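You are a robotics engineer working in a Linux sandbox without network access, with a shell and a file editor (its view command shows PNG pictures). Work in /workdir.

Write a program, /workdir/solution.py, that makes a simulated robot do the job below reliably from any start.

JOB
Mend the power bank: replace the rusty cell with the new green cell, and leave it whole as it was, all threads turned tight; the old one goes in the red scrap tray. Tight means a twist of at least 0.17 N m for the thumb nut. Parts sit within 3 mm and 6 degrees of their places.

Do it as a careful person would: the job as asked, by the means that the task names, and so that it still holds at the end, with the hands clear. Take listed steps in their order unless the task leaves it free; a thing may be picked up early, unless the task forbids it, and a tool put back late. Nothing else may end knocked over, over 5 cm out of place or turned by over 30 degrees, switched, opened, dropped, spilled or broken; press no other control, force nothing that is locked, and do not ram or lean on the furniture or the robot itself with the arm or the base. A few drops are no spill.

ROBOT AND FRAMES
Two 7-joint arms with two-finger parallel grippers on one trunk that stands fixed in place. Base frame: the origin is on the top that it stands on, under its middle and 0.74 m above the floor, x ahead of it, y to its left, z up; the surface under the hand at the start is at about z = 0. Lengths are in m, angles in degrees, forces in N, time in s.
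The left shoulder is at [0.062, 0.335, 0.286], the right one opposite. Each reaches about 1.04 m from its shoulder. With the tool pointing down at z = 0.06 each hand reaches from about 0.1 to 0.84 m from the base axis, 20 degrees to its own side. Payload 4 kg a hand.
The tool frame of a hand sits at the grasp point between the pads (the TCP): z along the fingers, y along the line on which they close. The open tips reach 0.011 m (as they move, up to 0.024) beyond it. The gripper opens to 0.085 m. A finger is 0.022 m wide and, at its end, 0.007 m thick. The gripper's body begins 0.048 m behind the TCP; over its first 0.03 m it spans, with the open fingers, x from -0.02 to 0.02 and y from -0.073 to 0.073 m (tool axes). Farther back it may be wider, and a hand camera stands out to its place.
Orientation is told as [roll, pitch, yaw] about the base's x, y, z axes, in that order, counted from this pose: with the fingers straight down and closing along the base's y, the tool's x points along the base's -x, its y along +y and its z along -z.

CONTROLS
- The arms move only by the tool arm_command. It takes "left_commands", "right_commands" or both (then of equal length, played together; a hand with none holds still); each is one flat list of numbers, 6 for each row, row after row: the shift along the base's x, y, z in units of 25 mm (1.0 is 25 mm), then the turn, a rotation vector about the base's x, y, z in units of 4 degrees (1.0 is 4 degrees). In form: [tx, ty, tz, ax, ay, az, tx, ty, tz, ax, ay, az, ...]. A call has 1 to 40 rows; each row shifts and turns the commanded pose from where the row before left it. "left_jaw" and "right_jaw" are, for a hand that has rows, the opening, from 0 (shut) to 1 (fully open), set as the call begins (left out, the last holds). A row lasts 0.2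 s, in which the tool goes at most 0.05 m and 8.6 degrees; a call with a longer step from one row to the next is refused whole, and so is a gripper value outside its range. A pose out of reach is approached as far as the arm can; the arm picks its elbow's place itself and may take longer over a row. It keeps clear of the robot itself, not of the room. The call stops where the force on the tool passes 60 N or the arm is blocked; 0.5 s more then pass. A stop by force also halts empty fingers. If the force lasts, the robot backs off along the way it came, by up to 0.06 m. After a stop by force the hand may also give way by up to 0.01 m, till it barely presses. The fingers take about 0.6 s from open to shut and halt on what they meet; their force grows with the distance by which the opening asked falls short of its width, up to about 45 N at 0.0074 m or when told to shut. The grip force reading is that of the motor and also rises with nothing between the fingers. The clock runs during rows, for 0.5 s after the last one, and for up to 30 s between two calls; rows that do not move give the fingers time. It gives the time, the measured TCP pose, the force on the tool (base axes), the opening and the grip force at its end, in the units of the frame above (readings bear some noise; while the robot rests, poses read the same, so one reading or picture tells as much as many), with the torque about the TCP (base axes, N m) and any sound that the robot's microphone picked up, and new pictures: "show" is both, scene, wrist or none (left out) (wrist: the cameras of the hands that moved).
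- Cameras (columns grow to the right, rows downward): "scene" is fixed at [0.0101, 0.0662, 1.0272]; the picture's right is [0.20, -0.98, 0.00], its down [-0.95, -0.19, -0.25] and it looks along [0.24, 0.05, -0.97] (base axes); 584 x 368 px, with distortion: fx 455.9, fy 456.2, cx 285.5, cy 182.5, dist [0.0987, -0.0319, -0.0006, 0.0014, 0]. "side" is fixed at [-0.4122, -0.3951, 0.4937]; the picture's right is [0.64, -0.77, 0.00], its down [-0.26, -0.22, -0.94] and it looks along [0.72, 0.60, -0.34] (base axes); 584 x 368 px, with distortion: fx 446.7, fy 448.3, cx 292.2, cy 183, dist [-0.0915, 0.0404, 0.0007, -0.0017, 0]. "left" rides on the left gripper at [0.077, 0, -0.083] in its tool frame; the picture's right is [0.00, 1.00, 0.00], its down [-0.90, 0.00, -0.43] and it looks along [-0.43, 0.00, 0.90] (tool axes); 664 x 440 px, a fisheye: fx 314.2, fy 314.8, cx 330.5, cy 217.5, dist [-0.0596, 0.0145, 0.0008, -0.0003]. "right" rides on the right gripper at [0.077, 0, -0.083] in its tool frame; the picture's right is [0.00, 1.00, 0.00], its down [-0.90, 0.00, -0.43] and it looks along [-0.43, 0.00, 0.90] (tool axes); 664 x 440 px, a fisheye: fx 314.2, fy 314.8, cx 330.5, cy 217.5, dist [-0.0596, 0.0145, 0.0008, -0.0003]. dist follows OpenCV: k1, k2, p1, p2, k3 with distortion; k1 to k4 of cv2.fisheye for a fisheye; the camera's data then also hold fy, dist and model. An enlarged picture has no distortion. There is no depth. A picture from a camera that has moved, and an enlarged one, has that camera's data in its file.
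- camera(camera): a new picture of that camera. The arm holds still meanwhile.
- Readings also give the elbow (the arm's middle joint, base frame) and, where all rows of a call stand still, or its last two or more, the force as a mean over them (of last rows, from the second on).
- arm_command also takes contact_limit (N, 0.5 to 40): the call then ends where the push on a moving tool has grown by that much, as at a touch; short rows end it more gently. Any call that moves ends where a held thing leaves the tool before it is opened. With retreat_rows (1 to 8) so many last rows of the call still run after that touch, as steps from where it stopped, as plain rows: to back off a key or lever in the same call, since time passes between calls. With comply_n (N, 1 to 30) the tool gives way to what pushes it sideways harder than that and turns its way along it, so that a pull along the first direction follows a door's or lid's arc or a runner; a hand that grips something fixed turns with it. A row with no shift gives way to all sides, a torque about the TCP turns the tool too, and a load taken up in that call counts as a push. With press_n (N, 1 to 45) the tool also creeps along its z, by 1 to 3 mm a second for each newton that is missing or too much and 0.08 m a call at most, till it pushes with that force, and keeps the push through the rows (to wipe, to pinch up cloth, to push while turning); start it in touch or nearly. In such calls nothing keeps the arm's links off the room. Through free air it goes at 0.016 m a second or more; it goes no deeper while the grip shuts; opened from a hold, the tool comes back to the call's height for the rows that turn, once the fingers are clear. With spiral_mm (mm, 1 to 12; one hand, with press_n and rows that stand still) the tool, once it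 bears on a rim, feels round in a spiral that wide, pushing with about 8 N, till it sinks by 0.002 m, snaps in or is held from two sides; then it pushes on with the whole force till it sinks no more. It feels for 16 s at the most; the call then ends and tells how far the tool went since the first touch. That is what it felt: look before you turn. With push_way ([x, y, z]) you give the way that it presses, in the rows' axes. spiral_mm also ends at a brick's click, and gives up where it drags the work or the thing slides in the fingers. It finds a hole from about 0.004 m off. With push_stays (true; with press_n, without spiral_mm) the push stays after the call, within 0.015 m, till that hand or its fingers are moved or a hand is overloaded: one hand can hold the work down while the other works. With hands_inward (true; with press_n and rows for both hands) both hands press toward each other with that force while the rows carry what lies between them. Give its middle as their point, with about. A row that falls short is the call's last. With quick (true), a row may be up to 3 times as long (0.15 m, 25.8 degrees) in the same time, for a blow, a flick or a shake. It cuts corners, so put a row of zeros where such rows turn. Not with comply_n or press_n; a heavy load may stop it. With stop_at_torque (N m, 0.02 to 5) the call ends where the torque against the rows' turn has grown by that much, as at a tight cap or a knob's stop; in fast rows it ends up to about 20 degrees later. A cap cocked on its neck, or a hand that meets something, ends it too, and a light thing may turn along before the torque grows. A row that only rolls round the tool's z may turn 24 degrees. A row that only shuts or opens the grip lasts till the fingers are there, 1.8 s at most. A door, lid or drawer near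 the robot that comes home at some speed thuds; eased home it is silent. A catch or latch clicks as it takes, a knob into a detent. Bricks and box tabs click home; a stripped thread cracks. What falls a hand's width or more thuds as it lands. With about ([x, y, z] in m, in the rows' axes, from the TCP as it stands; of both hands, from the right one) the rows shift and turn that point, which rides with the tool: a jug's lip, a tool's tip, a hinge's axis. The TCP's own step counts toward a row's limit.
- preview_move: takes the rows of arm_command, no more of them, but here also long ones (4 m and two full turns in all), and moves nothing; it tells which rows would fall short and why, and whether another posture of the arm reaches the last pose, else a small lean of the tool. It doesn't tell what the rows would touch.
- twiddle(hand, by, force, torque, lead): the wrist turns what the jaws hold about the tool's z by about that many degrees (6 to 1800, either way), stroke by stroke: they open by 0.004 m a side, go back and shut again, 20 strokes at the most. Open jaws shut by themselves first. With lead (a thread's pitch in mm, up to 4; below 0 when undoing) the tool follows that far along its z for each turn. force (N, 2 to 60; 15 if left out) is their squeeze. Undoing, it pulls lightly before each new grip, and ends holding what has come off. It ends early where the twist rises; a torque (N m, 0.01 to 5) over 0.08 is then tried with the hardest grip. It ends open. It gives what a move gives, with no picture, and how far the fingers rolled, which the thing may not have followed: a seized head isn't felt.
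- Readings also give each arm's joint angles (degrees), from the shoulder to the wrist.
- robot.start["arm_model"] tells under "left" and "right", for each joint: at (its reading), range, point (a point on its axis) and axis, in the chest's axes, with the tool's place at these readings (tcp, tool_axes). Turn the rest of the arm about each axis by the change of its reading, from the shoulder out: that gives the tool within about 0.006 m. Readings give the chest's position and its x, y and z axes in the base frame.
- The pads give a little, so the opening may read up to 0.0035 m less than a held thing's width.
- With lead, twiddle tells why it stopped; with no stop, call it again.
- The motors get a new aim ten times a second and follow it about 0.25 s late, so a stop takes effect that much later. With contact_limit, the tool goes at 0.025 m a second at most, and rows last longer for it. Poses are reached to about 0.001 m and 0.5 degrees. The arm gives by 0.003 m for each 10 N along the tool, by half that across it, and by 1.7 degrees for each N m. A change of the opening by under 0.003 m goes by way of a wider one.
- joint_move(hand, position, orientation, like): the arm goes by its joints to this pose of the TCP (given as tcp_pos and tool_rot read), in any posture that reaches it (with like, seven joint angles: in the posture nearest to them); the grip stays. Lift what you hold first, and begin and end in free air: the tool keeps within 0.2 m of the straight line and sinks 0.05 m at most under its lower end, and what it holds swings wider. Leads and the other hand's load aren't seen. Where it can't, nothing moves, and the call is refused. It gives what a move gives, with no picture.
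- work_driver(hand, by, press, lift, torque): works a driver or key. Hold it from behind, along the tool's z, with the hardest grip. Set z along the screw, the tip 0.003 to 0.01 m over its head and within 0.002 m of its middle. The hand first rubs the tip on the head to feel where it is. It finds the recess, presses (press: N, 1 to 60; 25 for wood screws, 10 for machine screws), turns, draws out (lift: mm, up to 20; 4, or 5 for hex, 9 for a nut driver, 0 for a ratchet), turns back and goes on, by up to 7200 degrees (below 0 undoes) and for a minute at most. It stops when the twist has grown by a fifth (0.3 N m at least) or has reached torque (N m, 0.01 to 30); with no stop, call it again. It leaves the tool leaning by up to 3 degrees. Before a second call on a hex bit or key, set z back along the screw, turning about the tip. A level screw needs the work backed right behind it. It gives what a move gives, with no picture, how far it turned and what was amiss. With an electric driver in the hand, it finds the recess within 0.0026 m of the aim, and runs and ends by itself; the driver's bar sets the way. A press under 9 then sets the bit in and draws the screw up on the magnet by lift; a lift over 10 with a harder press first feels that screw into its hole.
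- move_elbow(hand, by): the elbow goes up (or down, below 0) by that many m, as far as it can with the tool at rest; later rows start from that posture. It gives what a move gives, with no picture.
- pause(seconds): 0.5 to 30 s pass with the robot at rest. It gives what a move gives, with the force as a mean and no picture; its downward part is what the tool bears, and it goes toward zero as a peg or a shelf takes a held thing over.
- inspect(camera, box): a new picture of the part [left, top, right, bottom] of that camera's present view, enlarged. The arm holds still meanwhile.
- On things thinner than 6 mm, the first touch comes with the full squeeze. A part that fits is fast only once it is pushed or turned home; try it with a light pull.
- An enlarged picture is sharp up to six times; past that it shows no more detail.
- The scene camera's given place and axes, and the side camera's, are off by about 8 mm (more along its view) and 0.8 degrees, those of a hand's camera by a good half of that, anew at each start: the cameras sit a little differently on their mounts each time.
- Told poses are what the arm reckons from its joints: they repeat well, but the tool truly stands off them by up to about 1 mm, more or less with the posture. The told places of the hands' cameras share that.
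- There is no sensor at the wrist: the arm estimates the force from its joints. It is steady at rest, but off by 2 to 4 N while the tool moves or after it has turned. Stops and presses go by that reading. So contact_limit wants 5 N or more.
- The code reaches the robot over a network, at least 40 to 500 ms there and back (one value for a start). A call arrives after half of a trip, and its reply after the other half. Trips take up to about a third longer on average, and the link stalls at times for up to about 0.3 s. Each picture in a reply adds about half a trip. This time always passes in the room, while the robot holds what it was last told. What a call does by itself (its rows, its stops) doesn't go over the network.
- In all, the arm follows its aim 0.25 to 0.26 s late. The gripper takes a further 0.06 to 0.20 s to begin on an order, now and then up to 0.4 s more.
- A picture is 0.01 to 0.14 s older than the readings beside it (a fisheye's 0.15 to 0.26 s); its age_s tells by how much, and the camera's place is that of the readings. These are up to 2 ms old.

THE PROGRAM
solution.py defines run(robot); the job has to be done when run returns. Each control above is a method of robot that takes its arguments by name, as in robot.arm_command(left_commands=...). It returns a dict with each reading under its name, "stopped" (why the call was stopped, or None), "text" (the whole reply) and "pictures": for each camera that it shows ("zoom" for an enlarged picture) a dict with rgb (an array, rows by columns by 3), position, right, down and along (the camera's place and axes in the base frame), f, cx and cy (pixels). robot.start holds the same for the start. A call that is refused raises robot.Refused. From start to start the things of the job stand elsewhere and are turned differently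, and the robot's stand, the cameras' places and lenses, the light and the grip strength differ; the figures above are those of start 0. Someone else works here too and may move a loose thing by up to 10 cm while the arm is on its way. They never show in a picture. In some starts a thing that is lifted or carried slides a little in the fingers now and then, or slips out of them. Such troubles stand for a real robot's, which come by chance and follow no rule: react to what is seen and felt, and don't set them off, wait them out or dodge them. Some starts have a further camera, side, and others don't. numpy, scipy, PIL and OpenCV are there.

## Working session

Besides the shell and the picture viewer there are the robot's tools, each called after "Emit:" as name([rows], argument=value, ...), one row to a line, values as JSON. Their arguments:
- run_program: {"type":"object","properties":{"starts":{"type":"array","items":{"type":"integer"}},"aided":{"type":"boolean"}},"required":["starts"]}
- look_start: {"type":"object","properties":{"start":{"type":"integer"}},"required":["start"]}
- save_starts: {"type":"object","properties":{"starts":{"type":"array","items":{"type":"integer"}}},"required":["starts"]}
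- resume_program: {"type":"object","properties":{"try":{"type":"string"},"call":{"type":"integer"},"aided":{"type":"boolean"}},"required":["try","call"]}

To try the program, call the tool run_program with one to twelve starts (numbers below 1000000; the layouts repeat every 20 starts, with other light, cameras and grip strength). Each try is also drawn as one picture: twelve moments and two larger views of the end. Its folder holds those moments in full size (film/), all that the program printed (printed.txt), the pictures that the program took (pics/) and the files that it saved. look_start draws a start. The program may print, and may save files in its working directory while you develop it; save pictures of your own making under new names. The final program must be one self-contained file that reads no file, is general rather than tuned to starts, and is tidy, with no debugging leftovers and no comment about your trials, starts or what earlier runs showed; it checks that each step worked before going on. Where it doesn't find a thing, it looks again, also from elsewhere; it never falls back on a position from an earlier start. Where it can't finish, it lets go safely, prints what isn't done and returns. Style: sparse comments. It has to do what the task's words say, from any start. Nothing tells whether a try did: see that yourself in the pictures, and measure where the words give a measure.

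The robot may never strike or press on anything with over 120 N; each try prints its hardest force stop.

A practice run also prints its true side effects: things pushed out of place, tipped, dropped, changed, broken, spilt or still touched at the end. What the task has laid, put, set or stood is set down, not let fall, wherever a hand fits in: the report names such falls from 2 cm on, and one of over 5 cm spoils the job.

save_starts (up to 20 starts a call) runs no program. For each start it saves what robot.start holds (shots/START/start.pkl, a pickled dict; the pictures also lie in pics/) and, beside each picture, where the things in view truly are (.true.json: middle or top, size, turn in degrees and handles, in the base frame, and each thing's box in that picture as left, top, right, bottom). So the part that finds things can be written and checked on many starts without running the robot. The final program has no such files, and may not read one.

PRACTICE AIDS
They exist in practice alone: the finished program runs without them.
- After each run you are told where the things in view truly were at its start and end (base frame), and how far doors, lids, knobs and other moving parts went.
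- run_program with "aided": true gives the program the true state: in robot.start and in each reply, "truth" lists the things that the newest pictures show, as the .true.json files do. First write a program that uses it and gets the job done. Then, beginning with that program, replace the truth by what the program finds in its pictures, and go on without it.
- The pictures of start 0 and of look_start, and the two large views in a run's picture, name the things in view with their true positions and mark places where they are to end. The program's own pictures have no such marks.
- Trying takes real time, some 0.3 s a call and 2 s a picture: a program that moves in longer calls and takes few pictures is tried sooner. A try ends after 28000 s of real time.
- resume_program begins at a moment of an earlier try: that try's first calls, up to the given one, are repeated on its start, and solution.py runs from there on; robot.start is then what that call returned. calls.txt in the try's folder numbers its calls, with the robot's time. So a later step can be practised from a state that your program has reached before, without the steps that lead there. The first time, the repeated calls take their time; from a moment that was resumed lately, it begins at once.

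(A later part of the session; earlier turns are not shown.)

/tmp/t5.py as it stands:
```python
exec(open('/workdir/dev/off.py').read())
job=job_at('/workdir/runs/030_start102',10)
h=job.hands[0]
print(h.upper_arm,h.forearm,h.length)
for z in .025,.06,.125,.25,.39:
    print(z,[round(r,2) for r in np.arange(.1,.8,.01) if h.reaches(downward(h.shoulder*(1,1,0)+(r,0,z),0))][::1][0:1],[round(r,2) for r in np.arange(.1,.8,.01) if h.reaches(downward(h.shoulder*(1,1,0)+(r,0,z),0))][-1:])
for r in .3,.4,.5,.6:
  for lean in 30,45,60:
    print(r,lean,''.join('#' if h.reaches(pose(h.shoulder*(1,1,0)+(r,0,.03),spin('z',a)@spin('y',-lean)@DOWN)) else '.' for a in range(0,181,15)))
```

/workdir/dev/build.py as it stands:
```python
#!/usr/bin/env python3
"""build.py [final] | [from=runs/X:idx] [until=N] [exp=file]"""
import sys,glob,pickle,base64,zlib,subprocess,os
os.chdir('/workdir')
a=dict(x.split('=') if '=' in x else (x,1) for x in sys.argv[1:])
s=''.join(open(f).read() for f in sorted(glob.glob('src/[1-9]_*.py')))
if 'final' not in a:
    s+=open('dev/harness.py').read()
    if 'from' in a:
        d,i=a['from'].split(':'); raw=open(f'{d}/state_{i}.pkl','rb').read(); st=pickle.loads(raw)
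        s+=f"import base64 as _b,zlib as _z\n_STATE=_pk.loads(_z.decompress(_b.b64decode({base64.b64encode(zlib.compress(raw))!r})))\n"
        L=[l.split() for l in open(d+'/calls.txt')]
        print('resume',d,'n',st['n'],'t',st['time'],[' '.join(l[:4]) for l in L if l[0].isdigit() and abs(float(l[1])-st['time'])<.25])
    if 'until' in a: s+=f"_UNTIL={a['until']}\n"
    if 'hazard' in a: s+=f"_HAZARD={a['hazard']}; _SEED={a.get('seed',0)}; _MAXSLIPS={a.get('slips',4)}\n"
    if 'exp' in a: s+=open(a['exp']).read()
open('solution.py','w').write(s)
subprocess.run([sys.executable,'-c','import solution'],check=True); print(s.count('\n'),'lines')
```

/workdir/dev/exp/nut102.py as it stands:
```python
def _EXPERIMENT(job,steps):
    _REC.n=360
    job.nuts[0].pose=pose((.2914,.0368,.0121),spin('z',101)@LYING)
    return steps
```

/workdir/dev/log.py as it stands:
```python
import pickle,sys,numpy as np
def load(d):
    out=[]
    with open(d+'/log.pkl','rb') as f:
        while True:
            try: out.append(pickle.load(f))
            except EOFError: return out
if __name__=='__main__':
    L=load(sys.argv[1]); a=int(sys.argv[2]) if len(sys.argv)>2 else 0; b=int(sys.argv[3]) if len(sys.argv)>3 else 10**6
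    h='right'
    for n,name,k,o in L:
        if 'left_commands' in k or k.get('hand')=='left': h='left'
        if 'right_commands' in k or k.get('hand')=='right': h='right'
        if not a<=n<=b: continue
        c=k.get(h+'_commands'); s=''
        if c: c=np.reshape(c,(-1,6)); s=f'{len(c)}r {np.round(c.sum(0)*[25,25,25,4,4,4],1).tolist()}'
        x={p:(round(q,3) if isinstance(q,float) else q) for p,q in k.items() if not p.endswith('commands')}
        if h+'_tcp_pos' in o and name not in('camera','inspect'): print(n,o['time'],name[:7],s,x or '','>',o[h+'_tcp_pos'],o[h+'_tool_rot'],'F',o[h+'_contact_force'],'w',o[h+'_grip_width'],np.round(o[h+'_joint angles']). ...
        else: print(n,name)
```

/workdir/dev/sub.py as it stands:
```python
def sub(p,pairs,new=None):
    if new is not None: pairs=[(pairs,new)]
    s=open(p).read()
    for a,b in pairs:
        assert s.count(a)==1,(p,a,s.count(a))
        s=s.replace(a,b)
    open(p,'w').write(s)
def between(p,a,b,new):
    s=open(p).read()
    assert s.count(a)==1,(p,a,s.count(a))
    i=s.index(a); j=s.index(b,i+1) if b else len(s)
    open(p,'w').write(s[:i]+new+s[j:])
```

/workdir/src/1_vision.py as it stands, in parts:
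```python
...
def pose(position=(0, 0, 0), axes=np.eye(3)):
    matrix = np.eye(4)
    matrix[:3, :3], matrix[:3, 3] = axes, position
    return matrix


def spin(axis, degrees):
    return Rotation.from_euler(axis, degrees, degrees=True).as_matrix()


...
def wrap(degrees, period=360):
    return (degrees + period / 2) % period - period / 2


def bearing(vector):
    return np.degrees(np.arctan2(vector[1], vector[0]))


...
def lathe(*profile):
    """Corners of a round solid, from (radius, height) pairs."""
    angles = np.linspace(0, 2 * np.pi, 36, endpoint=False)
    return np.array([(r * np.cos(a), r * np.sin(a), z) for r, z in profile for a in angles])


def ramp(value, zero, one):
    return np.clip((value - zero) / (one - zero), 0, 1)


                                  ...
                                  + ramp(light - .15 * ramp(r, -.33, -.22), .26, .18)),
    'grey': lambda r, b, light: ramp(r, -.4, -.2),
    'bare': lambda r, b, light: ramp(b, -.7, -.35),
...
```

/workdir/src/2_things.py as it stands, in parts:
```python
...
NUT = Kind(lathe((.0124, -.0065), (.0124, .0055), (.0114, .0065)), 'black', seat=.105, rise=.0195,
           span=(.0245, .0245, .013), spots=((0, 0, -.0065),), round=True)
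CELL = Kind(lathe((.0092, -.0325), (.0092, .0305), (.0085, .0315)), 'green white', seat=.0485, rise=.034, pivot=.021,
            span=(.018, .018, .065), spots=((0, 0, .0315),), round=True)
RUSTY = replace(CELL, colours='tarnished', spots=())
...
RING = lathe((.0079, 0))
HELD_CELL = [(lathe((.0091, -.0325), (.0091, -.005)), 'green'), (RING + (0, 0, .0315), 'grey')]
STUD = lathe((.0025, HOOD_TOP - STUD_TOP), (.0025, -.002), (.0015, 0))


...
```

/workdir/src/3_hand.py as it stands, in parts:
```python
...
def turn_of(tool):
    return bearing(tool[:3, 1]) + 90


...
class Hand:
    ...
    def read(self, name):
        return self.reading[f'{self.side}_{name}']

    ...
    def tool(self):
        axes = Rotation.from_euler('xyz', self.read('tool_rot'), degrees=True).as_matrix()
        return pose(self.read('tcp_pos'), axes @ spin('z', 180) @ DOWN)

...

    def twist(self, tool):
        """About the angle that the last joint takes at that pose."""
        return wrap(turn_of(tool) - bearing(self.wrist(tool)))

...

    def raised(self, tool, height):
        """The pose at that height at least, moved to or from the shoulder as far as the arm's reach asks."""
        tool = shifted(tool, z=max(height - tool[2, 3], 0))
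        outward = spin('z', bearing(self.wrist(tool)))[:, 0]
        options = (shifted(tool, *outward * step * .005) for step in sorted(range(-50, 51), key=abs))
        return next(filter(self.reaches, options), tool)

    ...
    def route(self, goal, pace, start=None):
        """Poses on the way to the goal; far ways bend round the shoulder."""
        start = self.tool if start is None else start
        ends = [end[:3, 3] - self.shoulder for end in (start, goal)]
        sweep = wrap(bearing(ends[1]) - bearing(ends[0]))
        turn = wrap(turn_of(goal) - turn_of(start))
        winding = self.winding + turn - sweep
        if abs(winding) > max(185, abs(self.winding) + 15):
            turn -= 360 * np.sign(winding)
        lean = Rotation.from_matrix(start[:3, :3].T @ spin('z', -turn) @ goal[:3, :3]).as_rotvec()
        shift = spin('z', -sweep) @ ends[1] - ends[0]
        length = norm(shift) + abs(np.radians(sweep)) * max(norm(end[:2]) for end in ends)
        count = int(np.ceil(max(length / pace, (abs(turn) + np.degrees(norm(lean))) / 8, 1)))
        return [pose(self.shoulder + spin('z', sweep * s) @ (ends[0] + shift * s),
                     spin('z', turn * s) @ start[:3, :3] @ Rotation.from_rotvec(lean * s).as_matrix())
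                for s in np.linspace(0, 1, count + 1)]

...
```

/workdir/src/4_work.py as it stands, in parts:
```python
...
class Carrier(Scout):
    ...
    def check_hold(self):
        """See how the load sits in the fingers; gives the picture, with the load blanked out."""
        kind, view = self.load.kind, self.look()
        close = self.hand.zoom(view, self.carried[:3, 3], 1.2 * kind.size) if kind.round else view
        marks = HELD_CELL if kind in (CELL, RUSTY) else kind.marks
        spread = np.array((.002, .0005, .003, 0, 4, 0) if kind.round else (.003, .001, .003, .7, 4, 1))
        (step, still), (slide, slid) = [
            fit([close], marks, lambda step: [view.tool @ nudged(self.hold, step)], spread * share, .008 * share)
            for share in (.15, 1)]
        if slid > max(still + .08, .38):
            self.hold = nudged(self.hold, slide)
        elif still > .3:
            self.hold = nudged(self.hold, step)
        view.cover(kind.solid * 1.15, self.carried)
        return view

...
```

View /tmp/a.png

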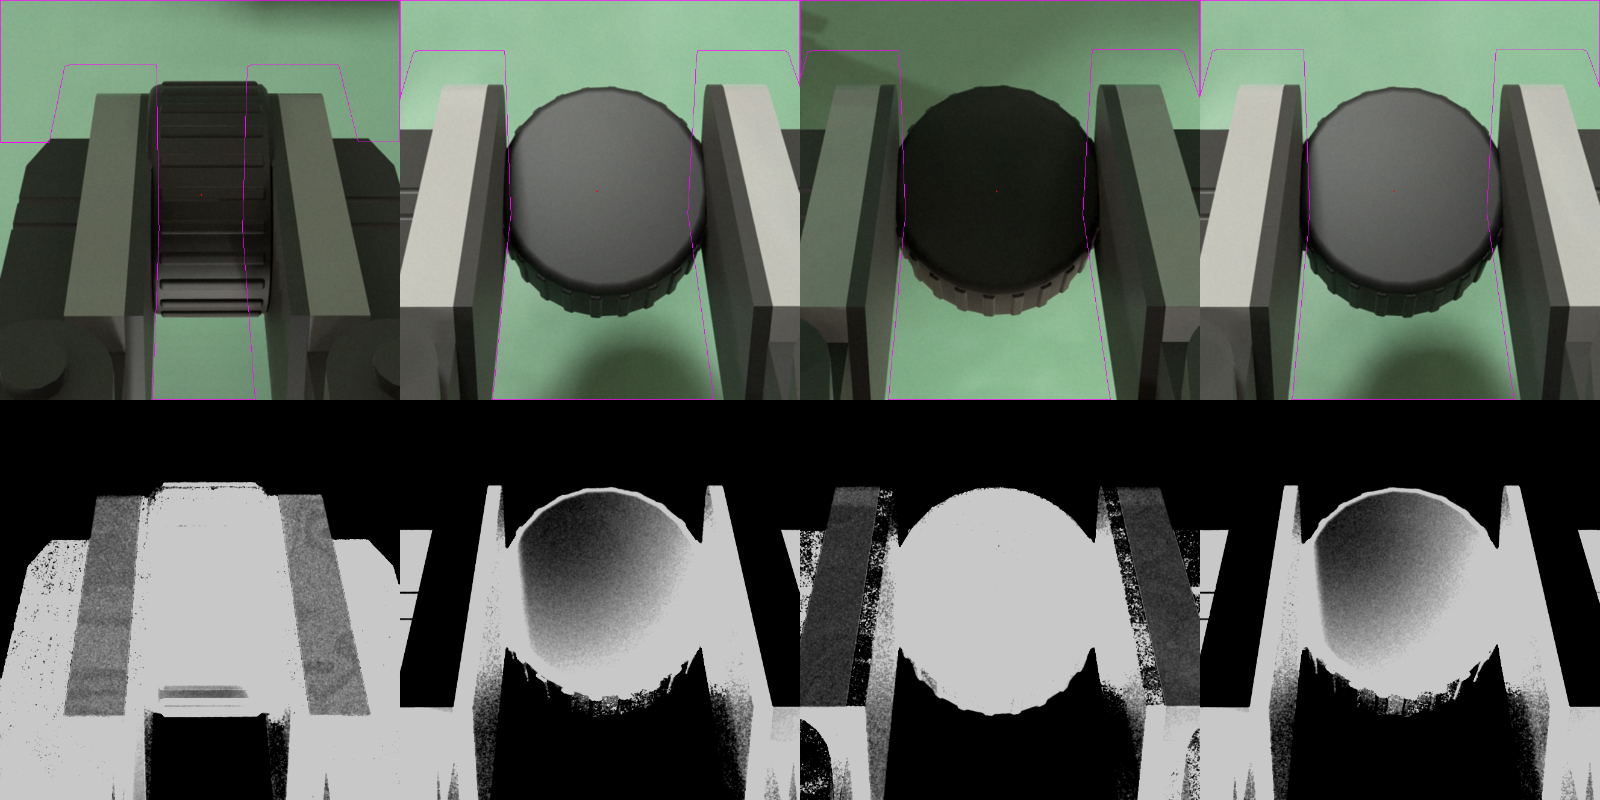

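```bash
cd /workdir && python3 - <<'E'
import sys; sys.path.insert(0,'dev')
from sub import sub, between
sub('src/1_vision.py',"""    'grey': lambda""","""    'dark': lambda r, b, light: ramp(light, .42, .3),
    'grey': lambda""")
sub('src/2_things.py','''HELD_CELL = [(lathe((.0091, -.0325), (.0091, -.005)), 'green'), (RING + (0, 0, .0315), 'grey')]
''','''HELD_CELL = [(lathe((.0091, -.0325), (.0091, -.005)), 'green'), (RING + (0, 0, .0315), 'grey')]
HELD_MARKS = {CELL: HELD_CELL, RUSTY: HELD_CELL, NUT: [(NUT.solid, 'black dark')]}
''')
sub('src/4_work.py',"marks = HELD_CELL if kind in (CELL, RUSTY) else kind.marks","marks = HELD_MARKS.get(kind, kind.marks)")
between('src/3_hand.py','    def twist(self, tool):','    def raised(','''    def forearm_axes(self, tool):
        """The forearm's axes at that pose with the elbow up: along it, to its left, and over it."""
        wrist = self.wrist(tool)
        cosine = (self.forearm ** 2 + wrist @ wrist - self.upper_arm ** 2) / (2 * self.forearm * norm(wrist))
        dip = np.degrees(np.arccos(np.clip(cosine, -1, 1)) - np.arcsin(wrist[2] / norm(wrist)))
        return spin('z', bearing(wrist)) @ spin('y', min(dip, 80))

    def twist(self, tool):
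        """About the angle that the last joint takes at that pose."""
        return bearing(self.forearm_axes(tool)[:, 0] @ tool[:3, :3])

    def skew(self, tool):
        """The part of the twist that is due to the tool's lean."""
        return wrap(self.twist(tool) - turn_of(tool) + bearing(tool[:3, 3] - self.shoulder))

    @property
    def winding(self):
        """The present twist, counted on past a half turn."""
        joint = self.sense * self.read('joint angles')[6]
        return joint + wrap(self.twist(self.tool) - joint)

    def reaches(self, tool):
        """Whether the arm gets to that pose with its wrist neither flipped nor bent too far."""
        wrist = self.wrist(tool)
        ahead, aside, over = tool[:3, 2] @ self.forearm_axes(tool)
        return .262 < norm(wrist) < .715 and norm(wrist[:2]) > .17 and ahead > -.34 and over < abs(aside) / 4

''')
sub('src/3_hand.py',"        winding = self.winding + turn - sweep\n","        winding = self.winding + turn - sweep + self.skew(goal) - self.skew(self.tool)\n")
E
cat >> /tmp/t5.py <<'E'
for n,name,k,o in load('/workdir/runs/032_start102'):
    if n in (363,399,405,412,414,416,417,421,491,493,495,499,600,640):
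        h.reading=o
        if 'right_tcp_pos' in o: print(n,np.round(o['right_joint angles']).astype(int).tolist(),round(h.twist(h.tool)),round(h.skew(h.tool)),h.reaches(h.tool),h.sense)
E
python3 /tmp/t5.py
```

```text
0.42077589046902386 0.31443748186245224 0.30950016155084636
0.025 [np.float64(0.26)] [np.float64(0.71)]
0.06 [np.float64(0.25)] [np.float64(0.71)]
0.125 [np.float64(0.22)] [np.float64(0.69)]
0.25 [np.float64(0.18)] [np.float64(0.66)]
0.39 [np.float64(0.18)] [np.float64(0.58)]
0.3 30 .....########
0.3 45 ....#########
0.3 60 ....#########
0.4 30 ...##########
0.4 45 ...##########
0.4 60 ...########..
0.5 30 ...##########
0.5 45 ...########..
0.5 60 ...######....
0.6 30 .########....
0.6 45 ...#####.....
0.6 60 ...####......
363 [80, 41, 42, 90, -35, 75, -17] -39 13 True 1.0
399 [58, 49, -3, 73, 16, 84, 25] 26 -14 True 1.0
405 [59, 57, -3, 69, 16, 80, 22] 24 -15 True 1.0
412 [48, 39, -9, 91, 12, 57, 28] 33 -6 True 1.0
414 [39, 32, -7, 109, -14, 30, 57] 62 23 True 1.0
416 [19, 35, -18, 123, -83, 21, 137] 138 99 True 1.0
417 [25, 47, 5, 131, -109, 62, 176] 169 131 False 1.0
421 [39, 57, 24, 130, -113, 80, 175] 169 131 False 1.0
491 [35, 42, 16, 127, -100, 63, 162] 164 122 True 1.0
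493 [48, 35, 18, 117, -80, 47, 135] 130 85 True 1.0
495 [59, 34, 17, 106, -48, 41, 99] 87 39 True 1.0
499 [76, 46, 14, 78, -1, 65, 53] 45 -9 True 1.0
600 [52, 28, -22, 99, 13, 55, 98] 110 0 True 1.0
640 [109, 45, 68, 105, -48, 64, -65] -109 1 True 1.0
```

```bash
cd /workdir && python3 dev/build.py from=runs/030_start102:10 exp=dev/exp/nut102.py until=11
```

```text
resume runs/030_start102 n 330 t 596.3 ['329 596.3 s arm_command', '330 596.4 s camera']
1702 lines
```

Emit:
resume_program(try="030_start102", call=360, aided=true)

```text
start 102: the program ran to its end; ended at 924 s after 164 calls; force stops 0; side effects: none; picture: runs/033_start102/film.png
truly, at the start (base frame, m): green cell middle [0.337, 0.097, 0.033], turned 116.0 degrees; yellow hood middle [0.228, 0.01, 0.075], turned -90.0 degrees; thumb nut middle [0.228, 0.078, 0.105], turned -90.0 degrees; thumb nut middle [0.228, -0.058, 0.105], turned -90.0 degrees; scrap top [0.318, -0.24, 0.004], turned -90.0 degrees; leaflet middle [0.566, -0.098, 0.133], turned -102.0 degrees; red scrap tray middle [0.318, -0.24, 0.012], turned -90.0 degrees; ring binder middle [0.588, -0.54, 0.159], turned -90.0 degrees; power bank middle [0.212, 0.01, 0.056], turned -90.0 degrees; magnifying glass middle [0.618, 0.43, 0.009], turned -65.0 degrees
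truly, at the end (base frame, m): blue contact board middle [0.229, 0.009, 0.087], turned -90.0 degrees; yellow hood middle [0.229, 0.01, 0.075], turned -90.0 degrees; thumb nut middle [0.228, 0.078, 0.105], turned -141.0 degrees; thumb nut middle [0.32, -0.069, 0.007], turned -12.0 degrees; rusty cell middle [0.334, -0.239, 0.037], turned -111.0 degrees; scrap top [0.318, -0.24, 0.004], turned -90.0 degrees; power bank middle [0.212, 0.01, 0.056], turned -90.0 degrees; leaflet middle [0.566, -0.098, 0.133], turned -102.0 degrees; red scrap tray middle [0.318, -0.24, 0.012], turned -90.0 degrees
```

```bash
cd /workdir && grep -v "otherwise\|align\|contrast\|touch" runs/033_start102/out.txt | head -40 | cut -c1-170; cat > dev/post.py <<'E'
import sys,numpy as np; sys.path.insert(0,'/workdir/dev')
from log import load
for d in sys.argv[1:]:
    L=load(d); J=np.array([o[h+'_joint angles']+[o[h+'_elbow'][2]*100] for n,name,k,o in L for h in('left','right') if h+'_elbow' in o and (h+'_commands' in k)])
    print(d[5:],'min',np.round(J.min(0)).astype(int).tolist(),'max',np.round(J.max(0)).astype(int).tolist())
E
python3 dev/post.py runs/033_start102
```

```text
[360 653s] == 10 tighten the first nut
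[361 653s]    grip first thumb nut right turn 11 lean 15
[369 665s]    locate first thumb nut True [291.5  36.8  12.4] -168.4 tilt 90.0 [0.87 0.72] err [ 0.5 -0.2  0.4] yaw 0.0 Ttilt 85
[379 680s]    hold first thumb nut [ 2.4  0.  13.4] d [ 1.9  0.  -3.6 -0.  -0.8 -0. ] [0.91] w 0.0127 err [2.  1.2 3.1] yaw 0.0 Ttilt 91
[381 685s]    let go first thumb nut [360.   30.   12.4] 120 gap 3.4
[384 688s]    grip first thumb nut right turn 120 lean 45
[404 709s]    locate first thumb nut True [361.4  30.4  12.2] 119.0 tilt 90.0 [0.92 0.93] err [-0.6  0.4  0.2] yaw 0.0 Ttilt 85
[435 747s]    hold first thumb nut [-4.7  0.1 23.1] d [-0.3  0.1 -0.9 -0.   0.7  0. ] [0.64] w 0.0247 err [-0.9  0.1  1.2] yaw 0.0 Ttilt 4
[437 752s]    let go first thumb nut [360.  110.    6.5] -30 gap 1.9
[440 755s]    grip first thumb nut right turn 60 lean 0
[459 774s]    locate first thumb nut True [361.2 109.8   7.1] 59.9 tilt 0.0 [0.94 0.89] err [ 0.2 -0.2  0.1] yaw 0.0 Ttilt 0
[467 787s]    hold first thumb nut [-0.1  0.  19.3] d [-0.4  0.  -0.7 -0.  -0.1 -0. ] [0.92] w 0.0247 err [ 0.4 -0.5  0.7] yaw 0.0 Ttilt 0
[473 791s]    stud [227.9  77.6 108.3] moved [-0.1  0.4  0.3] [0.7  0.82]
[475 791s]    hold first thumb nut [ 0.  -0.1 19.7] d [ 0.1 -0.1  0.4  0.   0.1 -0. ] [0.97] w 0.0247 err [0.2 0.4 1. ] yaw 0.0 Ttilt 0
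[517 917s] twiddle: the twist at the wrist rose to the torque asked for 
[523 923s]    nut sits [228.4  77.4 106. ] [1. 1.]
[524 924s] end; real 403
033_start102 min [25, 21, -84, 62, -49, 30, -134, 47] max [110, 64, 70, 109, 64, 91, 87, 68]
```

```bash
cd /workdir && python3 dev/build.py hazard=30 slips=3 seed=1
```

```text
1696 lines
```

Emit:
run_program(starts=[112,113,114,115,116,117,118,119,120,121,122,123], aided=true)

```text
start 112: the program ran to its end; ended at 2717 s after 1976 calls; force stops 0; side effects: none; picture: runs/034_start112/film.png
truly, at the start (base frame, m): green cell middle [0.35, 0.151, 0.033], turned -163.0 degrees; yellow hood middle [0.204, 0.093, 0.075], turned -135.0 degrees; thumb nut middle [0.252, 0.141, 0.105], turned -135.0 degrees; thumb nut middle [0.156, 0.045, 0.105], turned -135.0 degrees; scrap top [0.091, -0.147, 0.004], turned -135.0 degrees; leaflet middle [0.427, -0.016, 0.133], turned -132.0 degrees; white key middle [0.564, 0.509, 0.007], turned -122.0 degrees; orange key middle [0.605, 0.466, 0.007], turned -130.0 degrees; power bank middle [0.192, 0.105, 0.056], turned -135.0 degrees; white key middle [0.649, 0.424, 0.007], turned -118.0 degrees; red scrap tray middle [0.091, -0.147, 0.012], turned -135.0 degrees
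truly, at the end (base frame, m): green cell middle [0.235, 0.124, 0.049], turned -135.0 degrees; green cell middle [0.219, 0.108, 0.049], turned -135.0 degrees; green cell middle [0.203, 0.093, 0.049], turned 178.0 degrees; green cell middle [0.188, 0.077, 0.049], turned -135.0 degrees; green cell middle [0.172, 0.061, 0.049], turned -135.0 degrees; blue contact board middle [0.38, 0.35, 0.006], turned -150.0 degrees; yellow hood middle [0.08, 0.171, 0.023], turned -149.0 degrees; thumb nut middle [0.341, 0.232, 0.007], turned 176.0 degrees; thumb nut middle [0.261, 0.27, 0.007], turned -42.0 degrees; rusty cell middle [0.1, -0.115, 0.037], turned -135.0 degrees; scrap top [0.09, -0.147, 0.004], turned -135.0 degrees; white key middle [0.564, 0.509, 0.007], turned -122.0 degrees; power bank middle [0.192, 0.104, 0.056], turned -135.0 degrees; orange key middle [0.605, 0.466, 0.007], turned -130.0 degrees; leaflet middle [0.427, -0.016, 0.133], turned -132.0 degrees; white key middle [0.649, 0.424, 0.007], turned -118.0 degrees
Trying to take off the second nut: the load slipped out of the fingers
Trying to put in the new cell: the load slipped out of the fingers
Trying to put back the contact board: the fingers missed the contact board
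Trying to put back the contact board: the contact board does not stay put
Trying to put back the contact board: the contact board does not stay put
Trying to put back the contact board: the contact board does not stay put
Trying to put back the contact board: the contact board does not stay put
Trying to put back the contact board: the contact board does not stay put
Trying to put back the contact board: the contact board does not stay put
Trying to put back the contact board: the contact board does not stay put
Trying to put back the contact board: the contact board does not stay put
Trying to put back the contact board: the contact board does not stay put
Not done: put back the contact board, put back the hood, tighten the first nut, tighten the second nut

start 113: the program ran to its end; ended at 2017 s after 1143 calls; force stops 0; side effects: none; picture: runs/034_start113/film.png
truly, at the start (base frame, m): green cell middle [0.345, 0.134, 0.033], turned 20.0 degrees; yellow hood middle [0.228, 0.06, 0.075], turned -90.0 degrees; thumb nut middle [0.228, 0.128, 0.105], turned -90.0 degrees; thumb nut middle [0.228, -0.008, 0.105], turned -90.0 degrees; scrap top [0.318, -0.19, 0.004], turned -90.0 degrees; leaflet middle [0.54, 0.001, 0.133], turned -95.0 degrees; red scrap tray middle [0.318, -0.19, 0.012], turned -90.0 degrees; magnifying glass middle [0.618, 0.48, 0.009], turned -65.0 degrees; power bank middle [0.212, 0.06, 0.056], turned -90.0 degrees; ring binder middle [0.588, -0.49, 0.159], turned -90.0 degrees
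truly, at the end (base frame, m): green cell middle [0.228, 0.105, 0.049], turned -89.0 degrees; green cell middle [0.228, 0.082, 0.049], turned -89.0 degrees; green cell middle [0.228, 0.06, 0.049], turned -101.0 degrees; green cell middle [0.228, 0.037, 0.049], turned -90.0 degrees; blue contact board middle [0.228, 0.06, 0.087], turned -89.0 degrees; yellow hood middle [0.228, 0.059, 0.075], turned -90.0 degrees; thumb nut middle [0.228, 0.128, 0.105], turned 52.0 degrees; thumb nut middle [0.229, -0.008, 0.105], turned 169.0 degrees; rusty cell middle [0.318, -0.191, 0.037], turned -135.0 degrees; scrap top [0.318, -0.19, 0.004], turned -90.0 degrees; power bank middle [0.212, 0.06, 0.056], turned -90.0 degrees; red scrap tray middle [0.318, -0.19, 0.012], turned -90.0 degrees; leaflet middle [0.54, 0.001, 0.133], turned -95.0 degrees
Trying to take off the second nut: the load slipped out of the fingers
Trying to lift off the hood: the load slipped out of the fingers
Trying to lift off the contact board: the load slipped out of the fingers
Trying to put in the new cell: the load slipped out of the fingers
Trying to put in the new cell: the right arm fell short
Trying to put back the hood: the hood does not go into its place
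Trying to put back the hood: the right arm fell short
Trying to tighten the first nut: the fingers missed the first thumb nut
Trying to tighten the first nut: the load slipped out of the fingers

start 114: the program ran to its end; ended at 3178 s after 2099 calls; force stops 0; side effects: none; picture: runs/034_start114/film.png
truly, at the start (base frame, m): green cell middle [0.172, 0.2, 0.033], turned -50.0 degrees; yellow hood middle [0.178, -0.09, 0.075], turned -90.0 degrees; thumb nut middle [0.178, -0.022, 0.105], turned -90.0 degrees; thumb nut middle [0.178, -0.158, 0.105], turned -90.0 degrees; scrap top [0.268, -0.34, 0.004], turned -90.0 degrees; ring binder middle [0.538, -0.64, 0.159], turned -90.0 degrees; leaflet middle [0.487, -0.213, 0.133], turned -103.0 degrees; red scrap tray middle [0.268, -0.34, 0.012], turned -90.0 degrees
truly, at the end (base frame, m): green cell middle [0.178, -0.09, 0.049], turned -55.0 degrees; yellow hood middle [0.178, -0.091, 0.075], turned -90.0 degrees; thumb nut middle [0.178, -0.022, 0.105], turned 109.0 degrees; thumb nut middle [0.3, -0.089, 0.012], turned 11.0 degrees; rusty cell middle [0.254, -0.313, 0.037], turned -90.0 degrees; scrap top [0.268, -0.34, 0.004], turned -90.0 degrees; power bank middle [0.162, -0.09, 0.056], turned -90.0 degrees; leaflet middle [0.487, -0.213, 0.133], turned -103.0 degrees; red scrap tray middle [0.268, -0.34, 0.012], turned -90.0 degrees
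Trying to put in the new cell: the load slipped out of the fingers
Trying to tighten the first nut: the load slipped out of the fingers
Trying to tighten the second nut: the load slipped out of the fingers
Trying to tighten the second nut: the second thumb nut does not stay put
Trying to tighten the second nut: the second thumb nut does not stay put
Trying to tighten the second nut: the second thumb nut does not stay put
Trying to tighten the second nut: the second thumb nut does not stay put
Trying to tighten the second nut: the second thumb nut does not stay put
Trying to tighten the second nut: the second thumb nut does not stay put
Trying to tighten the second nut: the second thumb nut does not stay put
Trying to tighten the second nut: the second thumb nut does not stay put
Trying to tighten the second nut: the second thumb nut does not stay put
Not done: tighten the second nut

start 115: the program ran to its end; ended at 1165 s after 618 calls; force stops 0; side effects: none; picture: runs/034_start115/film.png
truly, at the start (base frame, m): green cell middle [0.416, -0.131, 0.033], turned 174.0 degrees; yellow hood middle [0.228, -0.04, 0.075], turned -90.0 degrees; thumb nut middle [0.228, 0.028, 0.105], turned -90.0 degrees; thumb nut middle [0.228, -0.108, 0.105], turned -90.0 degrees; scrap top [0.318, -0.29, 0.004], turned -90.0 degrees; leaflet middle [0.549, 0.01, 0.133], turned -89.0 degrees; ring binder middle [0.588, -0.59, 0.159], turned -90.0 degrees; red scrap tray middle [0.318, -0.29, 0.012], turned -90.0 degrees; power bank middle [0.212, -0.04, 0.056], turned -90.0 degrees
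truly, at the end (base frame, m): green cell middle [0.228, -0.04, 0.049], turned 114.0 degrees; blue contact board middle [0.228, -0.041, 0.087], turned -90.0 degrees; yellow hood middle [0.227, -0.039, 0.075], turned -90.0 degrees; thumb nut middle [0.227, 0.028, 0.105], turned -54.0 degrees; thumb nut middle [0.228, -0.108, 0.105], turned 126.0 degrees; rusty cell middle [0.319, -0.294, 0.013], turned 180.0 degrees; scrap top [0.318, -0.29, 0.004], turned -90.0 degrees; power bank middle [0.212, -0.04, 0.056], turned -90.0 degrees; red scrap tray middle [0.318, -0.29, 0.012], turned -90.0 degrees; leaflet middle [0.549, 0.01, 0.133], turned -89.0 degrees
Trying to put the rusty cell in the tray: the load slipped out of the fingers
Trying to put the rusty cell in the tray: the load slipped out of the fingers
Trying to put in the new cell: the load slipped out of the fingers
Trying to put back the contact board: the load slipped out of the fingers

start 116: the program ran to its end; ended at 1085 s after 483 calls; force stops 0; side effects: none; picture: runs/034_start116/film.png
truly, at the start (base frame, m): green cell middle [0.242, 0.277, 0.033], turned -106.0 degrees; yellow hood middle [0.228, 0.06, 0.075], turned -90.0 degrees; thumb nut middle [0.228, 0.128, 0.105], turned -90.0 degrees; thumb nut middle [0.228, -0.008, 0.105], turned -90.0 degrees; scrap top [0.318, -0.19, 0.004], turned -90.0 degrees; leaflet middle [0.533, -0.019, 0.133], turned -83.0 degrees; red scrap tray middle [0.318, -0.19, 0.012], turned -90.0 degrees; power bank middle [0.212, 0.06, 0.056], turned -90.0 degrees
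truly, at the end (base frame, m): green cell middle [0.228, 0.06, 0.049], turned -87.0 degrees; blue contact board middle [0.228, 0.059, 0.087], turned -90.0 degrees; yellow hood middle [0.228, 0.059, 0.075], turned -90.0 degrees; thumb nut middle [0.228, 0.127, 0.105], turned -41.0 degrees; thumb nut middle [0.228, -0.009, 0.105], turned 141.0 degrees; rusty cell middle [0.318, -0.191, 0.037], turned -120.0 degrees; scrap top [0.318, -0.19, 0.004], turned -90.0 degrees; power bank middle [0.212, 0.059, 0.056], turned -90.0 degrees; red scrap tray middle [0.318, -0.19, 0.012], turned -90.0 degrees; leaflet middle [0.533, -0.019, 0.133], turned -83.0 degrees
Trying to lift off the contact board: the load slipped out of the fingers
Trying to put in the new cell: the load slipped out of the fingers

start 117: the program ran to its end; ended at 1623 s after 616 calls; force stops 0; side effects: none; picture: runs/034_start117/film.png
truly, at the start (base frame, m): green cell middle [0.091, -0.032, 0.033], turned 177.0 degrees; yellow hood middle [0.228, -0.04, 0.075], turned -90.0 degrees; thumb nut middle [0.228, 0.028, 0.105], turned -90.0 degrees; thumb nut middle [0.228, -0.108, 0.105], turned -90.0 degrees; scrap top [0.269, -0.199, 0.004], turned 13.0 degrees; ring binder middle [0.588, -0.59, 0.159], turned -90.0 degrees; leaflet middle [0.568, -0.169, 0.133], turned -107.0 degrees; red scrap tray middle [0.269, -0.199, 0.012], turned 13.0 degrees; magnifying glass middle [0.618, 0.38, 0.009], turned -65.0 degrees; power bank middle [0.212, -0.04, 0.056], turned -90.0 degrees
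truly, at the end (base frame, m): green cell middle [0.228, -0.04, 0.049], turned -47.0 degrees; blue contact board middle [0.228, -0.04, 0.087], turned -89.0 degrees; yellow hood middle [0.228, -0.04, 0.075], turned -89.0 degrees; thumb nut middle [0.227, 0.028, 0.105], turned -87.0 degrees; thumb nut middle [0.228, -0.108, 0.105], turned -157.0 degrees; rusty cell middle [0.295, -0.178, 0.037], turned -112.0 degrees; scrap top [0.269, -0.199, 0.004], turned 13.0 degrees; power bank middle [0.212, -0.04, 0.056], turned -90.0 degrees; red scrap tray middle [0.269, -0.199, 0.012], turned 13.0 degrees; leaflet middle [0.568, -0.169, 0.133], turned -107.0 degrees
Trying to take off the second nut: the load slipped out of the fingers
Trying to put the rusty cell in the tray: the load slipped out of the fingers

start 118: the program ran to its end; ended at 2055 s after 1102 calls; force stops 0; side effects: none; picture: runs/034_start118/film.png
truly, at the start (base frame, m): green cell middle [0.268, 0.32, 0.033], turned -52.0 degrees; yellow hood middle [0.228, -0.04, 0.075], turned -90.0 degrees; thumb nut middle [0.228, 0.028, 0.105], turned -90.0 degrees; thumb nut middle [0.228, -0.108, 0.105], turned -90.0 degrees; scrap top [0.318, -0.29, 0.004], turned -90.0 degrees; leaflet middle [0.521, -0.123, 0.133], turned -88.0 degrees; ring binder middle [0.588, -0.59, 0.159], turned -90.0 degrees; red scrap tray middle [0.318, -0.29, 0.012], turned -90.0 degrees; power bank middle [0.212, -0.04, 0.056], turned -90.0 degrees; magnifying glass middle [0.618, 0.38, 0.009], turned -65.0 degrees
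truly, at the end (base frame, m): green cell middle [0.228, -0.04, 0.049], turned -79.0 degrees; blue contact board middle [0.228, -0.04, 0.087], turned -89.0 degrees; yellow hood middle [0.228, -0.04, 0.075], turned -90.0 degrees; thumb nut middle [0.227, 0.028, 0.105], turned -56.0 degrees; thumb nut middle [0.228, -0.108, 0.105], turned 63.0 degrees; rusty cell middle [0.333, -0.291, 0.037], turned -120.0 degrees; scrap top [0.318, -0.29, 0.004], turned -90.0 degrees; power bank middle [0.212, -0.04, 0.056], turned -90.0 degrees; red scrap tray middle [0.318, -0.29, 0.012], turned -90.0 degrees; leaflet middle [0.521, -0.123, 0.133], turned -88.0 degrees
Trying to lift off the hood: the load slipped out of the fingers
Trying to put in the new cell: the load slipped out of the fingers
Trying to put in the new cell: the new cell does not come away: the held thing left the tool
Trying to put in the new cell: the load slipped out of the fingers
Trying to put back the hood: the hood does not go into its place

start 119: the program ran to its end; ended at 1307 s after 602 calls; force stops 0; side effects: none; picture: runs/034_start119/film.png
truly, at the start (base frame, m): green cell middle [0.341, 0.162, 0.033], turned 123.0 degrees; yellow hood middle [0.228, 0.06, 0.075], turned -90.0 degrees; thumb nut middle [0.228, 0.128, 0.105], turned -90.0 degrees; thumb nut middle [0.228, -0.008, 0.105], turned -90.0 degrees; scrap top [0.318, -0.19, 0.004], turned -90.0 degrees; leaflet middle [0.558, 0.033, 0.133], turned -90.0 degrees; red scrap tray middle [0.318, -0.19, 0.012], turned -90.0 degrees; power bank middle [0.212, 0.06, 0.056], turned -90.0 degrees
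truly, at the end (base frame, m): green cell middle [0.228, 0.06, 0.049], turned 153.0 degrees; blue contact board middle [0.228, 0.06, 0.087], turned -89.0 degrees; yellow hood middle [0.228, 0.06, 0.075], turned -90.0 degrees; thumb nut middle [0.228, 0.128, 0.105], turned -70.0 degrees; thumb nut middle [0.228, -0.008, 0.105], turned -139.0 degrees; rusty cell middle [0.319, -0.192, 0.037], turned -120.0 degrees; scrap top [0.318, -0.19, 0.004], turned -90.0 degrees; power bank middle [0.212, 0.06, 0.056], turned -90.0 degrees; red scrap tray middle [0.318, -0.19, 0.012], turned -90.0 degrees; leaflet middle [0.558, 0.033, 0.133], turned -90.0 degrees
Trying to take off the second nut: the load slipped out of the fingers
Trying to take off the second nut: the load slipped out of the fingers
Trying to lift off the hood: the load slipped out of the fingers
Trying to put back the contact board: the fingers missed the contact board

start 120: the program ran to its end; ended at 1120 s after 551 calls; force stops 0; side effects: none; picture: runs/034_start120/film.png
truly, at the start (base frame, m): green cell middle [0.159, 0.293, 0.033], turned -106.0 degrees; yellow hood middle [0.228, 0.06, 0.075], turned -90.0 degrees; thumb nut middle [0.228, 0.128, 0.105], turned -90.0 degrees; thumb nut middle [0.228, -0.008, 0.105], turned -90.0 degrees; scrap top [0.368, 0.116, 0.004], turned -95.0 degrees; magnifying glass middle [0.618, 0.48, 0.009], turned -65.0 degrees; leaflet middle [0.583, -0.055, 0.133], turned -99.0 degrees; white key middle [0.309, 0.608, 0.007], turned -73.0 degrees; red scrap tray middle [0.368, 0.116, 0.012], turned -95.0 degrees; power bank middle [0.212, 0.06, 0.056], turned -90.0 degrees; orange key middle [0.248, 0.607, 0.007], turned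 -85.0 degrees; white key middle [0.189, 0.609, 0.007], turned -77.0 degrees
truly, at the end (base frame, m): green cell middle [0.228, 0.06, 0.049], turned 1.0 degrees; blue contact board middle [0.228, 0.06, 0.087], turned -90.0 degrees; yellow hood middle [0.228, 0.06, 0.075], turned -90.0 degrees; thumb nut middle [0.227, 0.128, 0.105], turned -63.0 degrees; thumb nut middle [0.228, -0.008, 0.105], turned -82.0 degrees; rusty cell middle [0.368, 0.116, 0.037], turned -95.0 degrees; scrap top [0.368, 0.116, 0.004], turned -95.0 degrees; power bank middle [0.212, 0.06, 0.056], turned -90.0 degrees; red scrap tray middle [0.368, 0.116, 0.012], turned -95.0 degrees; leaflet middle [0.583, -0.055, 0.133], turned -99.0 degrees
Trying to take off the first nut: the load slipped out of the fingers
Trying to put in the new cell: the load slipped out of the fingers
Trying to tighten the first nut: the first thumb nut does not go onto its stud

start 121: the program ran to its end; ended at 1317 s after 625 calls; force stops 0; side effects: none; picture: runs/034_start121/film.png
truly, at the start (base frame, m): green cell middle [0.381, 0.078, 0.033], turned 70.0 degrees; yellow hood middle [0.228, -0.09, 0.075], turned -90.0 degrees; thumb nut middle [0.228, -0.022, 0.105], turned -90.0 degrees; thumb nut middle [0.228, -0.158, 0.105], turned -90.0 degrees; scrap top [0.314, -0.195, 0.004], turned 93.0 degrees; ring binder middle [0.588, -0.64, 0.159], turned -90.0 degrees; leaflet middle [0.578, -0.111, 0.133], turned -98.0 degrees; red scrap tray middle [0.314, -0.195, 0.012], turned 93.0 degrees; power bank middle [0.212, -0.09, 0.056], turned -90.0 degrees
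truly, at the end (base frame, m): green cell middle [0.227, -0.09, 0.049], turned 107.0 degrees; blue contact board middle [0.228, -0.09, 0.087], turned -89.0 degrees; yellow hood middle [0.228, -0.09, 0.075], turned -90.0 degrees; thumb nut middle [0.227, -0.022, 0.105], turned -173.0 degrees; thumb nut middle [0.228, -0.158, 0.105], turned 108.0 degrees; rusty cell middle [0.313, -0.197, 0.037], turned -178.0 degrees; scrap top [0.314, -0.195, 0.004], turned 93.0 degrees; power bank middle [0.212, -0.09, 0.056], turned -90.0 degrees; red scrap tray middle [0.314, -0.195, 0.012], turned 93.0 degrees; leaflet middle [0.578, -0.111, 0.133], turned -98.0 degrees
Trying to take off the first nut: the load slipped out of the fingers
Trying to put back the contact board: the load slipped out of the fingers
Trying to tighten the first nut: the load slipped out of the fingers

start 122: the program ran to its end; ended at 2142 s after 1240 calls; force stops 0; side effects: none; picture: runs/034_start122/film.png
truly, at the start (base frame, m): green cell middle [0.337, 0.097, 0.033], turned 116.0 degrees; yellow hood middle [0.228, 0.01, 0.075], turned -90.0 degrees; thumb nut middle [0.228, 0.078, 0.105], turned -90.0 degrees; thumb nut middle [0.228, -0.058, 0.105], turned -90.0 degrees; scrap top [0.318, -0.24, 0.004], turned -90.0 degrees; leaflet middle [0.566, -0.098, 0.133], turned -102.0 degrees; ring binder middle [0.588, -0.54, 0.159], turned -90.0 degrees; red scrap tray middle [0.318, -0.24, 0.012], turned -90.0 degrees; power bank middle [0.212, 0.01, 0.056], turned -90.0 degrees; magnifying glass middle [0.618, 0.43, 0.009], turned -65.0 degrees
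truly, at the end (base frame, m): green cell middle [0.228, 0.01, 0.049], turned 146.0 degrees; yellow hood middle [0.229, 0.009, 0.075], turned -90.0 degrees; thumb nut middle [0.341, 0.029, 0.007], turned 89.0 degrees; thumb nut middle [0.32, -0.071, 0.007], turned -20.0 degrees; rusty cell middle [0.333, -0.24, 0.037], turned -120.0 degrees; scrap top [0.318, -0.24, 0.004], turned -90.0 degrees; power bank middle [0.213, 0.01, 0.056], turned -90.0 degrees; leaflet middle [0.566, -0.098, 0.133], turned -102.0 degrees; red scrap tray middle [0.318, -0.24, 0.012], turned -90.0 degrees
Trying to take off the second nut: the load slipped out of the fingers
Trying to lift off the hood: the load slipped out of the fingers
Trying to put back the hood: the hood does not go into its place
Trying to put back the hood: the load slipped out of the fingers
Trying to put back the hood: the left arm fell short
Trying to tighten the first nut: the left arm fell short
Trying to tighten the first nut: the left arm fell short
Trying to tighten the first nut: the left arm fell short
Trying to tighten the first nut: the left arm fell short
Trying to tighten the first nut: the left arm fell short
Trying to tighten the first nut: the left arm fell short
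Trying to tighten the first nut: the left arm fell short
Trying to tighten the first nut: the left arm fell short
Trying to tighten the first nut: the left arm fell short
Trying to tighten the first nut: the left arm fell short
Not done: tighten the first nut, tighten the second nut

start 123: the program ran to its end; ended at 1277 s after 689 calls; force stops 0; side effects: none; picture: runs/034_start123/film.png
truly, at the start (base frame, m): green cell middle [0.353, 0.054, 0.033], turned -60.0 degrees; yellow hood middle [0.228, 0.06, 0.075], turned -90.0 degrees; thumb nut middle [0.228, 0.128, 0.105], turned -90.0 degrees; thumb nut middle [0.228, -0.008, 0.105], turned -90.0 degrees; scrap top [0.318, -0.19, 0.004], turned -90.0 degrees; ring binder middle [0.588, -0.49, 0.159], turned -90.0 degrees; leaflet middle [0.587, 0.03, 0.133], turned -93.0 degrees; red scrap tray middle [0.318, -0.19, 0.012], turned -90.0 degrees; power bank middle [0.212, 0.06, 0.056], turned -90.0 degrees
truly, at the end (base frame, m): green cell middle [0.228, 0.059, 0.049], turned -30.0 degrees; blue contact board middle [0.228, 0.059, 0.087], turned -90.0 degrees; yellow hood middle [0.228, 0.06, 0.075], turned -90.0 degrees; thumb nut middle [0.227, 0.128, 0.105], turned -161.0 degrees; thumb nut middle [0.228, -0.008, 0.105], turned 123.0 degrees; rusty cell middle [0.318, -0.191, 0.013], turned 0.0 degrees; scrap top [0.318, -0.19, 0.004], turned -90.0 degrees; power bank middle [0.212, 0.06, 0.056], turned -90.0 degrees; red scrap tray middle [0.318, -0.19, 0.012], turned -90.0 degrees; leaflet middle [0.587, 0.03, 0.133], turned -93.0 degrees
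Trying to take off the first nut: the load slipped out of the fingers
Trying to put the rusty cell in the tray: the load slipped out of the fingers
Trying to put the rusty cell in the tray: the load slipped out of the fingers
```

```bash
cd /workdir; python3 dev/post.py runs/034_*; awk '/== 8 /{f=1} f' runs/034_start112/out.txt | grep -v "otherwise\|align\|contrast" | head -32 | cut -c1-170; grep "let go contact\|grip contact" runs/034_start112/out.txt | head -3
```

```text
034_start112 min [-9, -31, -83, 29, -58, 36, -159, 43] max [125, 70, 78, 137, 66, 109, 169, 71]
034_start113 min [-134, -57, -155, 31, -68, 21, -176, 43] max [117, 71, 82, 144, 91, 113, 172, 71]
034_start114 min [-14, -35, -96, 30, -75, 26, -169, 48] max [155, 63, 160, 138, 61, 111, 175, 71]
034_start115 min [-24, -25, -106, 29, -72, 17, -161, 47] max [114, 64, 99, 143, 61, 109, 175, 71]
034_start116 min [-58, -17, -90, 47, -65, 25, -120, 45] max [117, 68, 90, 138, 69, 101, 172, 71]
034_start117 min [-37, -21, -105, 42, -74, 24, -148, 49] max [125, 61, 96, 142, 61, 104, 175, 71]
034_start118 min [-51, -17, -108, 29, -65, 8, -160, 45] max [126, 67, 95, 137, 67, 111, 174, 71]
034_start119 min [-125, -31, -96, 46, -64, 23, -124, 44] max [120, 69, 98, 138, 69, 110, 175, 71]
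034_start120 min [-11, -30, -87, 39, -66, 18, -143, 45] max [122, 68, 95, 134, 68, 108, 168, 71]
034_start121 min [-14, -29, -115, 48, -60, 22, -144, 43] max [124, 71, 108, 140, 63, 107, 173, 71]
034_start122 min [-66, -19, -100, 46, -59, -118, -176, 28] max [124, 90, 128, 141, 176, 108, 176, 71]
034_start123 min [-101, -24, -88, 40, -86, 21, -137, 40] max [125, 74, 112, 139, 68, 105, 172, 71]
[279 526s] == 8 put back the contact board
[280 526s]    grip contact board right turn 60 lean 0
[286 533s]    locate contact board True [220.1 311.3   1.6] 60.2 tilt 0.0 [0.92 0.99] err [-0.9 -0.7 -4.4] yaw 0.2 Ttilt 0
[289 538s]      touch False [-0.3  0.1  0.4] z 28.0 F [-0.2, -0.1, -0.3]
Trying to put back the contact board: the fingers missed the contact board
[290 539s] !! TROUBLE; recover
[292 544s] == 8 put back the contact board
[293 544s]    grip contact board right turn 60 lean 0
[298 548s]    search contact board [235.6 360.9   1.8] 60 tilt 0 err [-0.4 -1.1 -4.2] yaw 0.1 Ttilt 0
[298 548s]    locate contact board False [235.6 360.9   1.8] 60.1 tilt 0.0 [0.81 0.84] err [-0.4 -1.1 -4.2] yaw 0.1 Ttilt 0
[305 561s]    grip contact board right turn 60 lean 15
[313 574s]    locate contact board True [235.5 360.8   1.6] 60.2 tilt 0.0 [0.6 0.8] err [-0.5 -1.2 -4.4] yaw 0.2 Ttilt 0
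[316 578s]      touch False [-0.2 -0.1 -0.2] z 29.5 F [1.1, 0.6, 1.2]
[318 582s]      touch False [0.1 0.7 0.3] z 59.3 F [0.2, -0.1, -1.8]
[322 588s]    hold contact board [-2.1 -0.1 28.6] d [-0.2 -0.1  0.1  0.  -0.3 -0.1] [0.62] w 0.0159 err [-0.8 -0.8 -5. ] yaw 0.2 Ttilt 1
[324 592s]      touch True [0.5 0.9 7.4] z 29.5 F [-0.1, 0.9, -0.8]
[324 592s]    let go contact board [380. 350.   2.] 30 gap -0.6
[327 595s]    grip contact board right turn 30 lean 15
[336 604s]    locate contact board True [380.3 350.6   1.8] 30.0 tilt 0.0 [0.55 0.72] err [-0.7 -0.4 -4.2] yaw -0.0 Ttilt 0
[341 612s]      touch False [-0.6 -0.4  0.1] z 30.0 F [-0.1, -0.4, -0.8]
[343 615s]      touch False [ 0.1 -0.2  0.7] z 60.0 F [1.4, 0.7, -1.2]
[347 619s]    hold contact board [-1.7 -0.  29. ] d [-0.1 -0.   0.1  0.  -0.3 -0.1] [0.59] w 0.0159 err [-1.5 -0.5 -4.4] yaw -0.1 Ttilt 0
[349 623s]      touch True [0.6 0.3 7.8] z 30.2 F [-0.8, -0.5, 4.2]
[349 623s]    let go contact board [380. 350.   2.] 30 gap -0.2
[352 626s]    grip contact board right turn 30 lean 15
[361 635s]    locate contact board True [379.9 350.4   1.9] 30.4 tilt 0.0 [0.55 0.71] err [-1.1 -0.6 -4.1] yaw 0.4 Ttilt 0
[364 640s]      touch False [ 0.1  0.1 -0.4] z 29.5 F [-1.6, -0.5, -0.8]
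[366 644s]      touch False [-0.1  0.   0.1] z 58.9 F [-0.1, -0.2, -1.5]
[370 648s]    hold contact board [-2.1 -0.2 28.3] d [ 0.1 -0.2  0.1  0.  -0.3 -0.1] [0.6] w 0.0159 err [-0.7 -1.1 -4.4] yaw 0.0 Ttilt 1
[372 652s]      touch True [0.3 0.5 8. ] z 29.9 F [0.1, 0.8, 0.4]
[372 652s]    let go contact board [380. 350.   2.] 30 gap -0.0
[375 655s]    grip contact board right turn 30 lean 15
[184 397s]    grip contact board right turn 45 lean 0
[201 423s]    let go contact board [220. 310.   2.] 60 gap 0.0
[280 526s]    grip contact board right turn 60 lean 0
```

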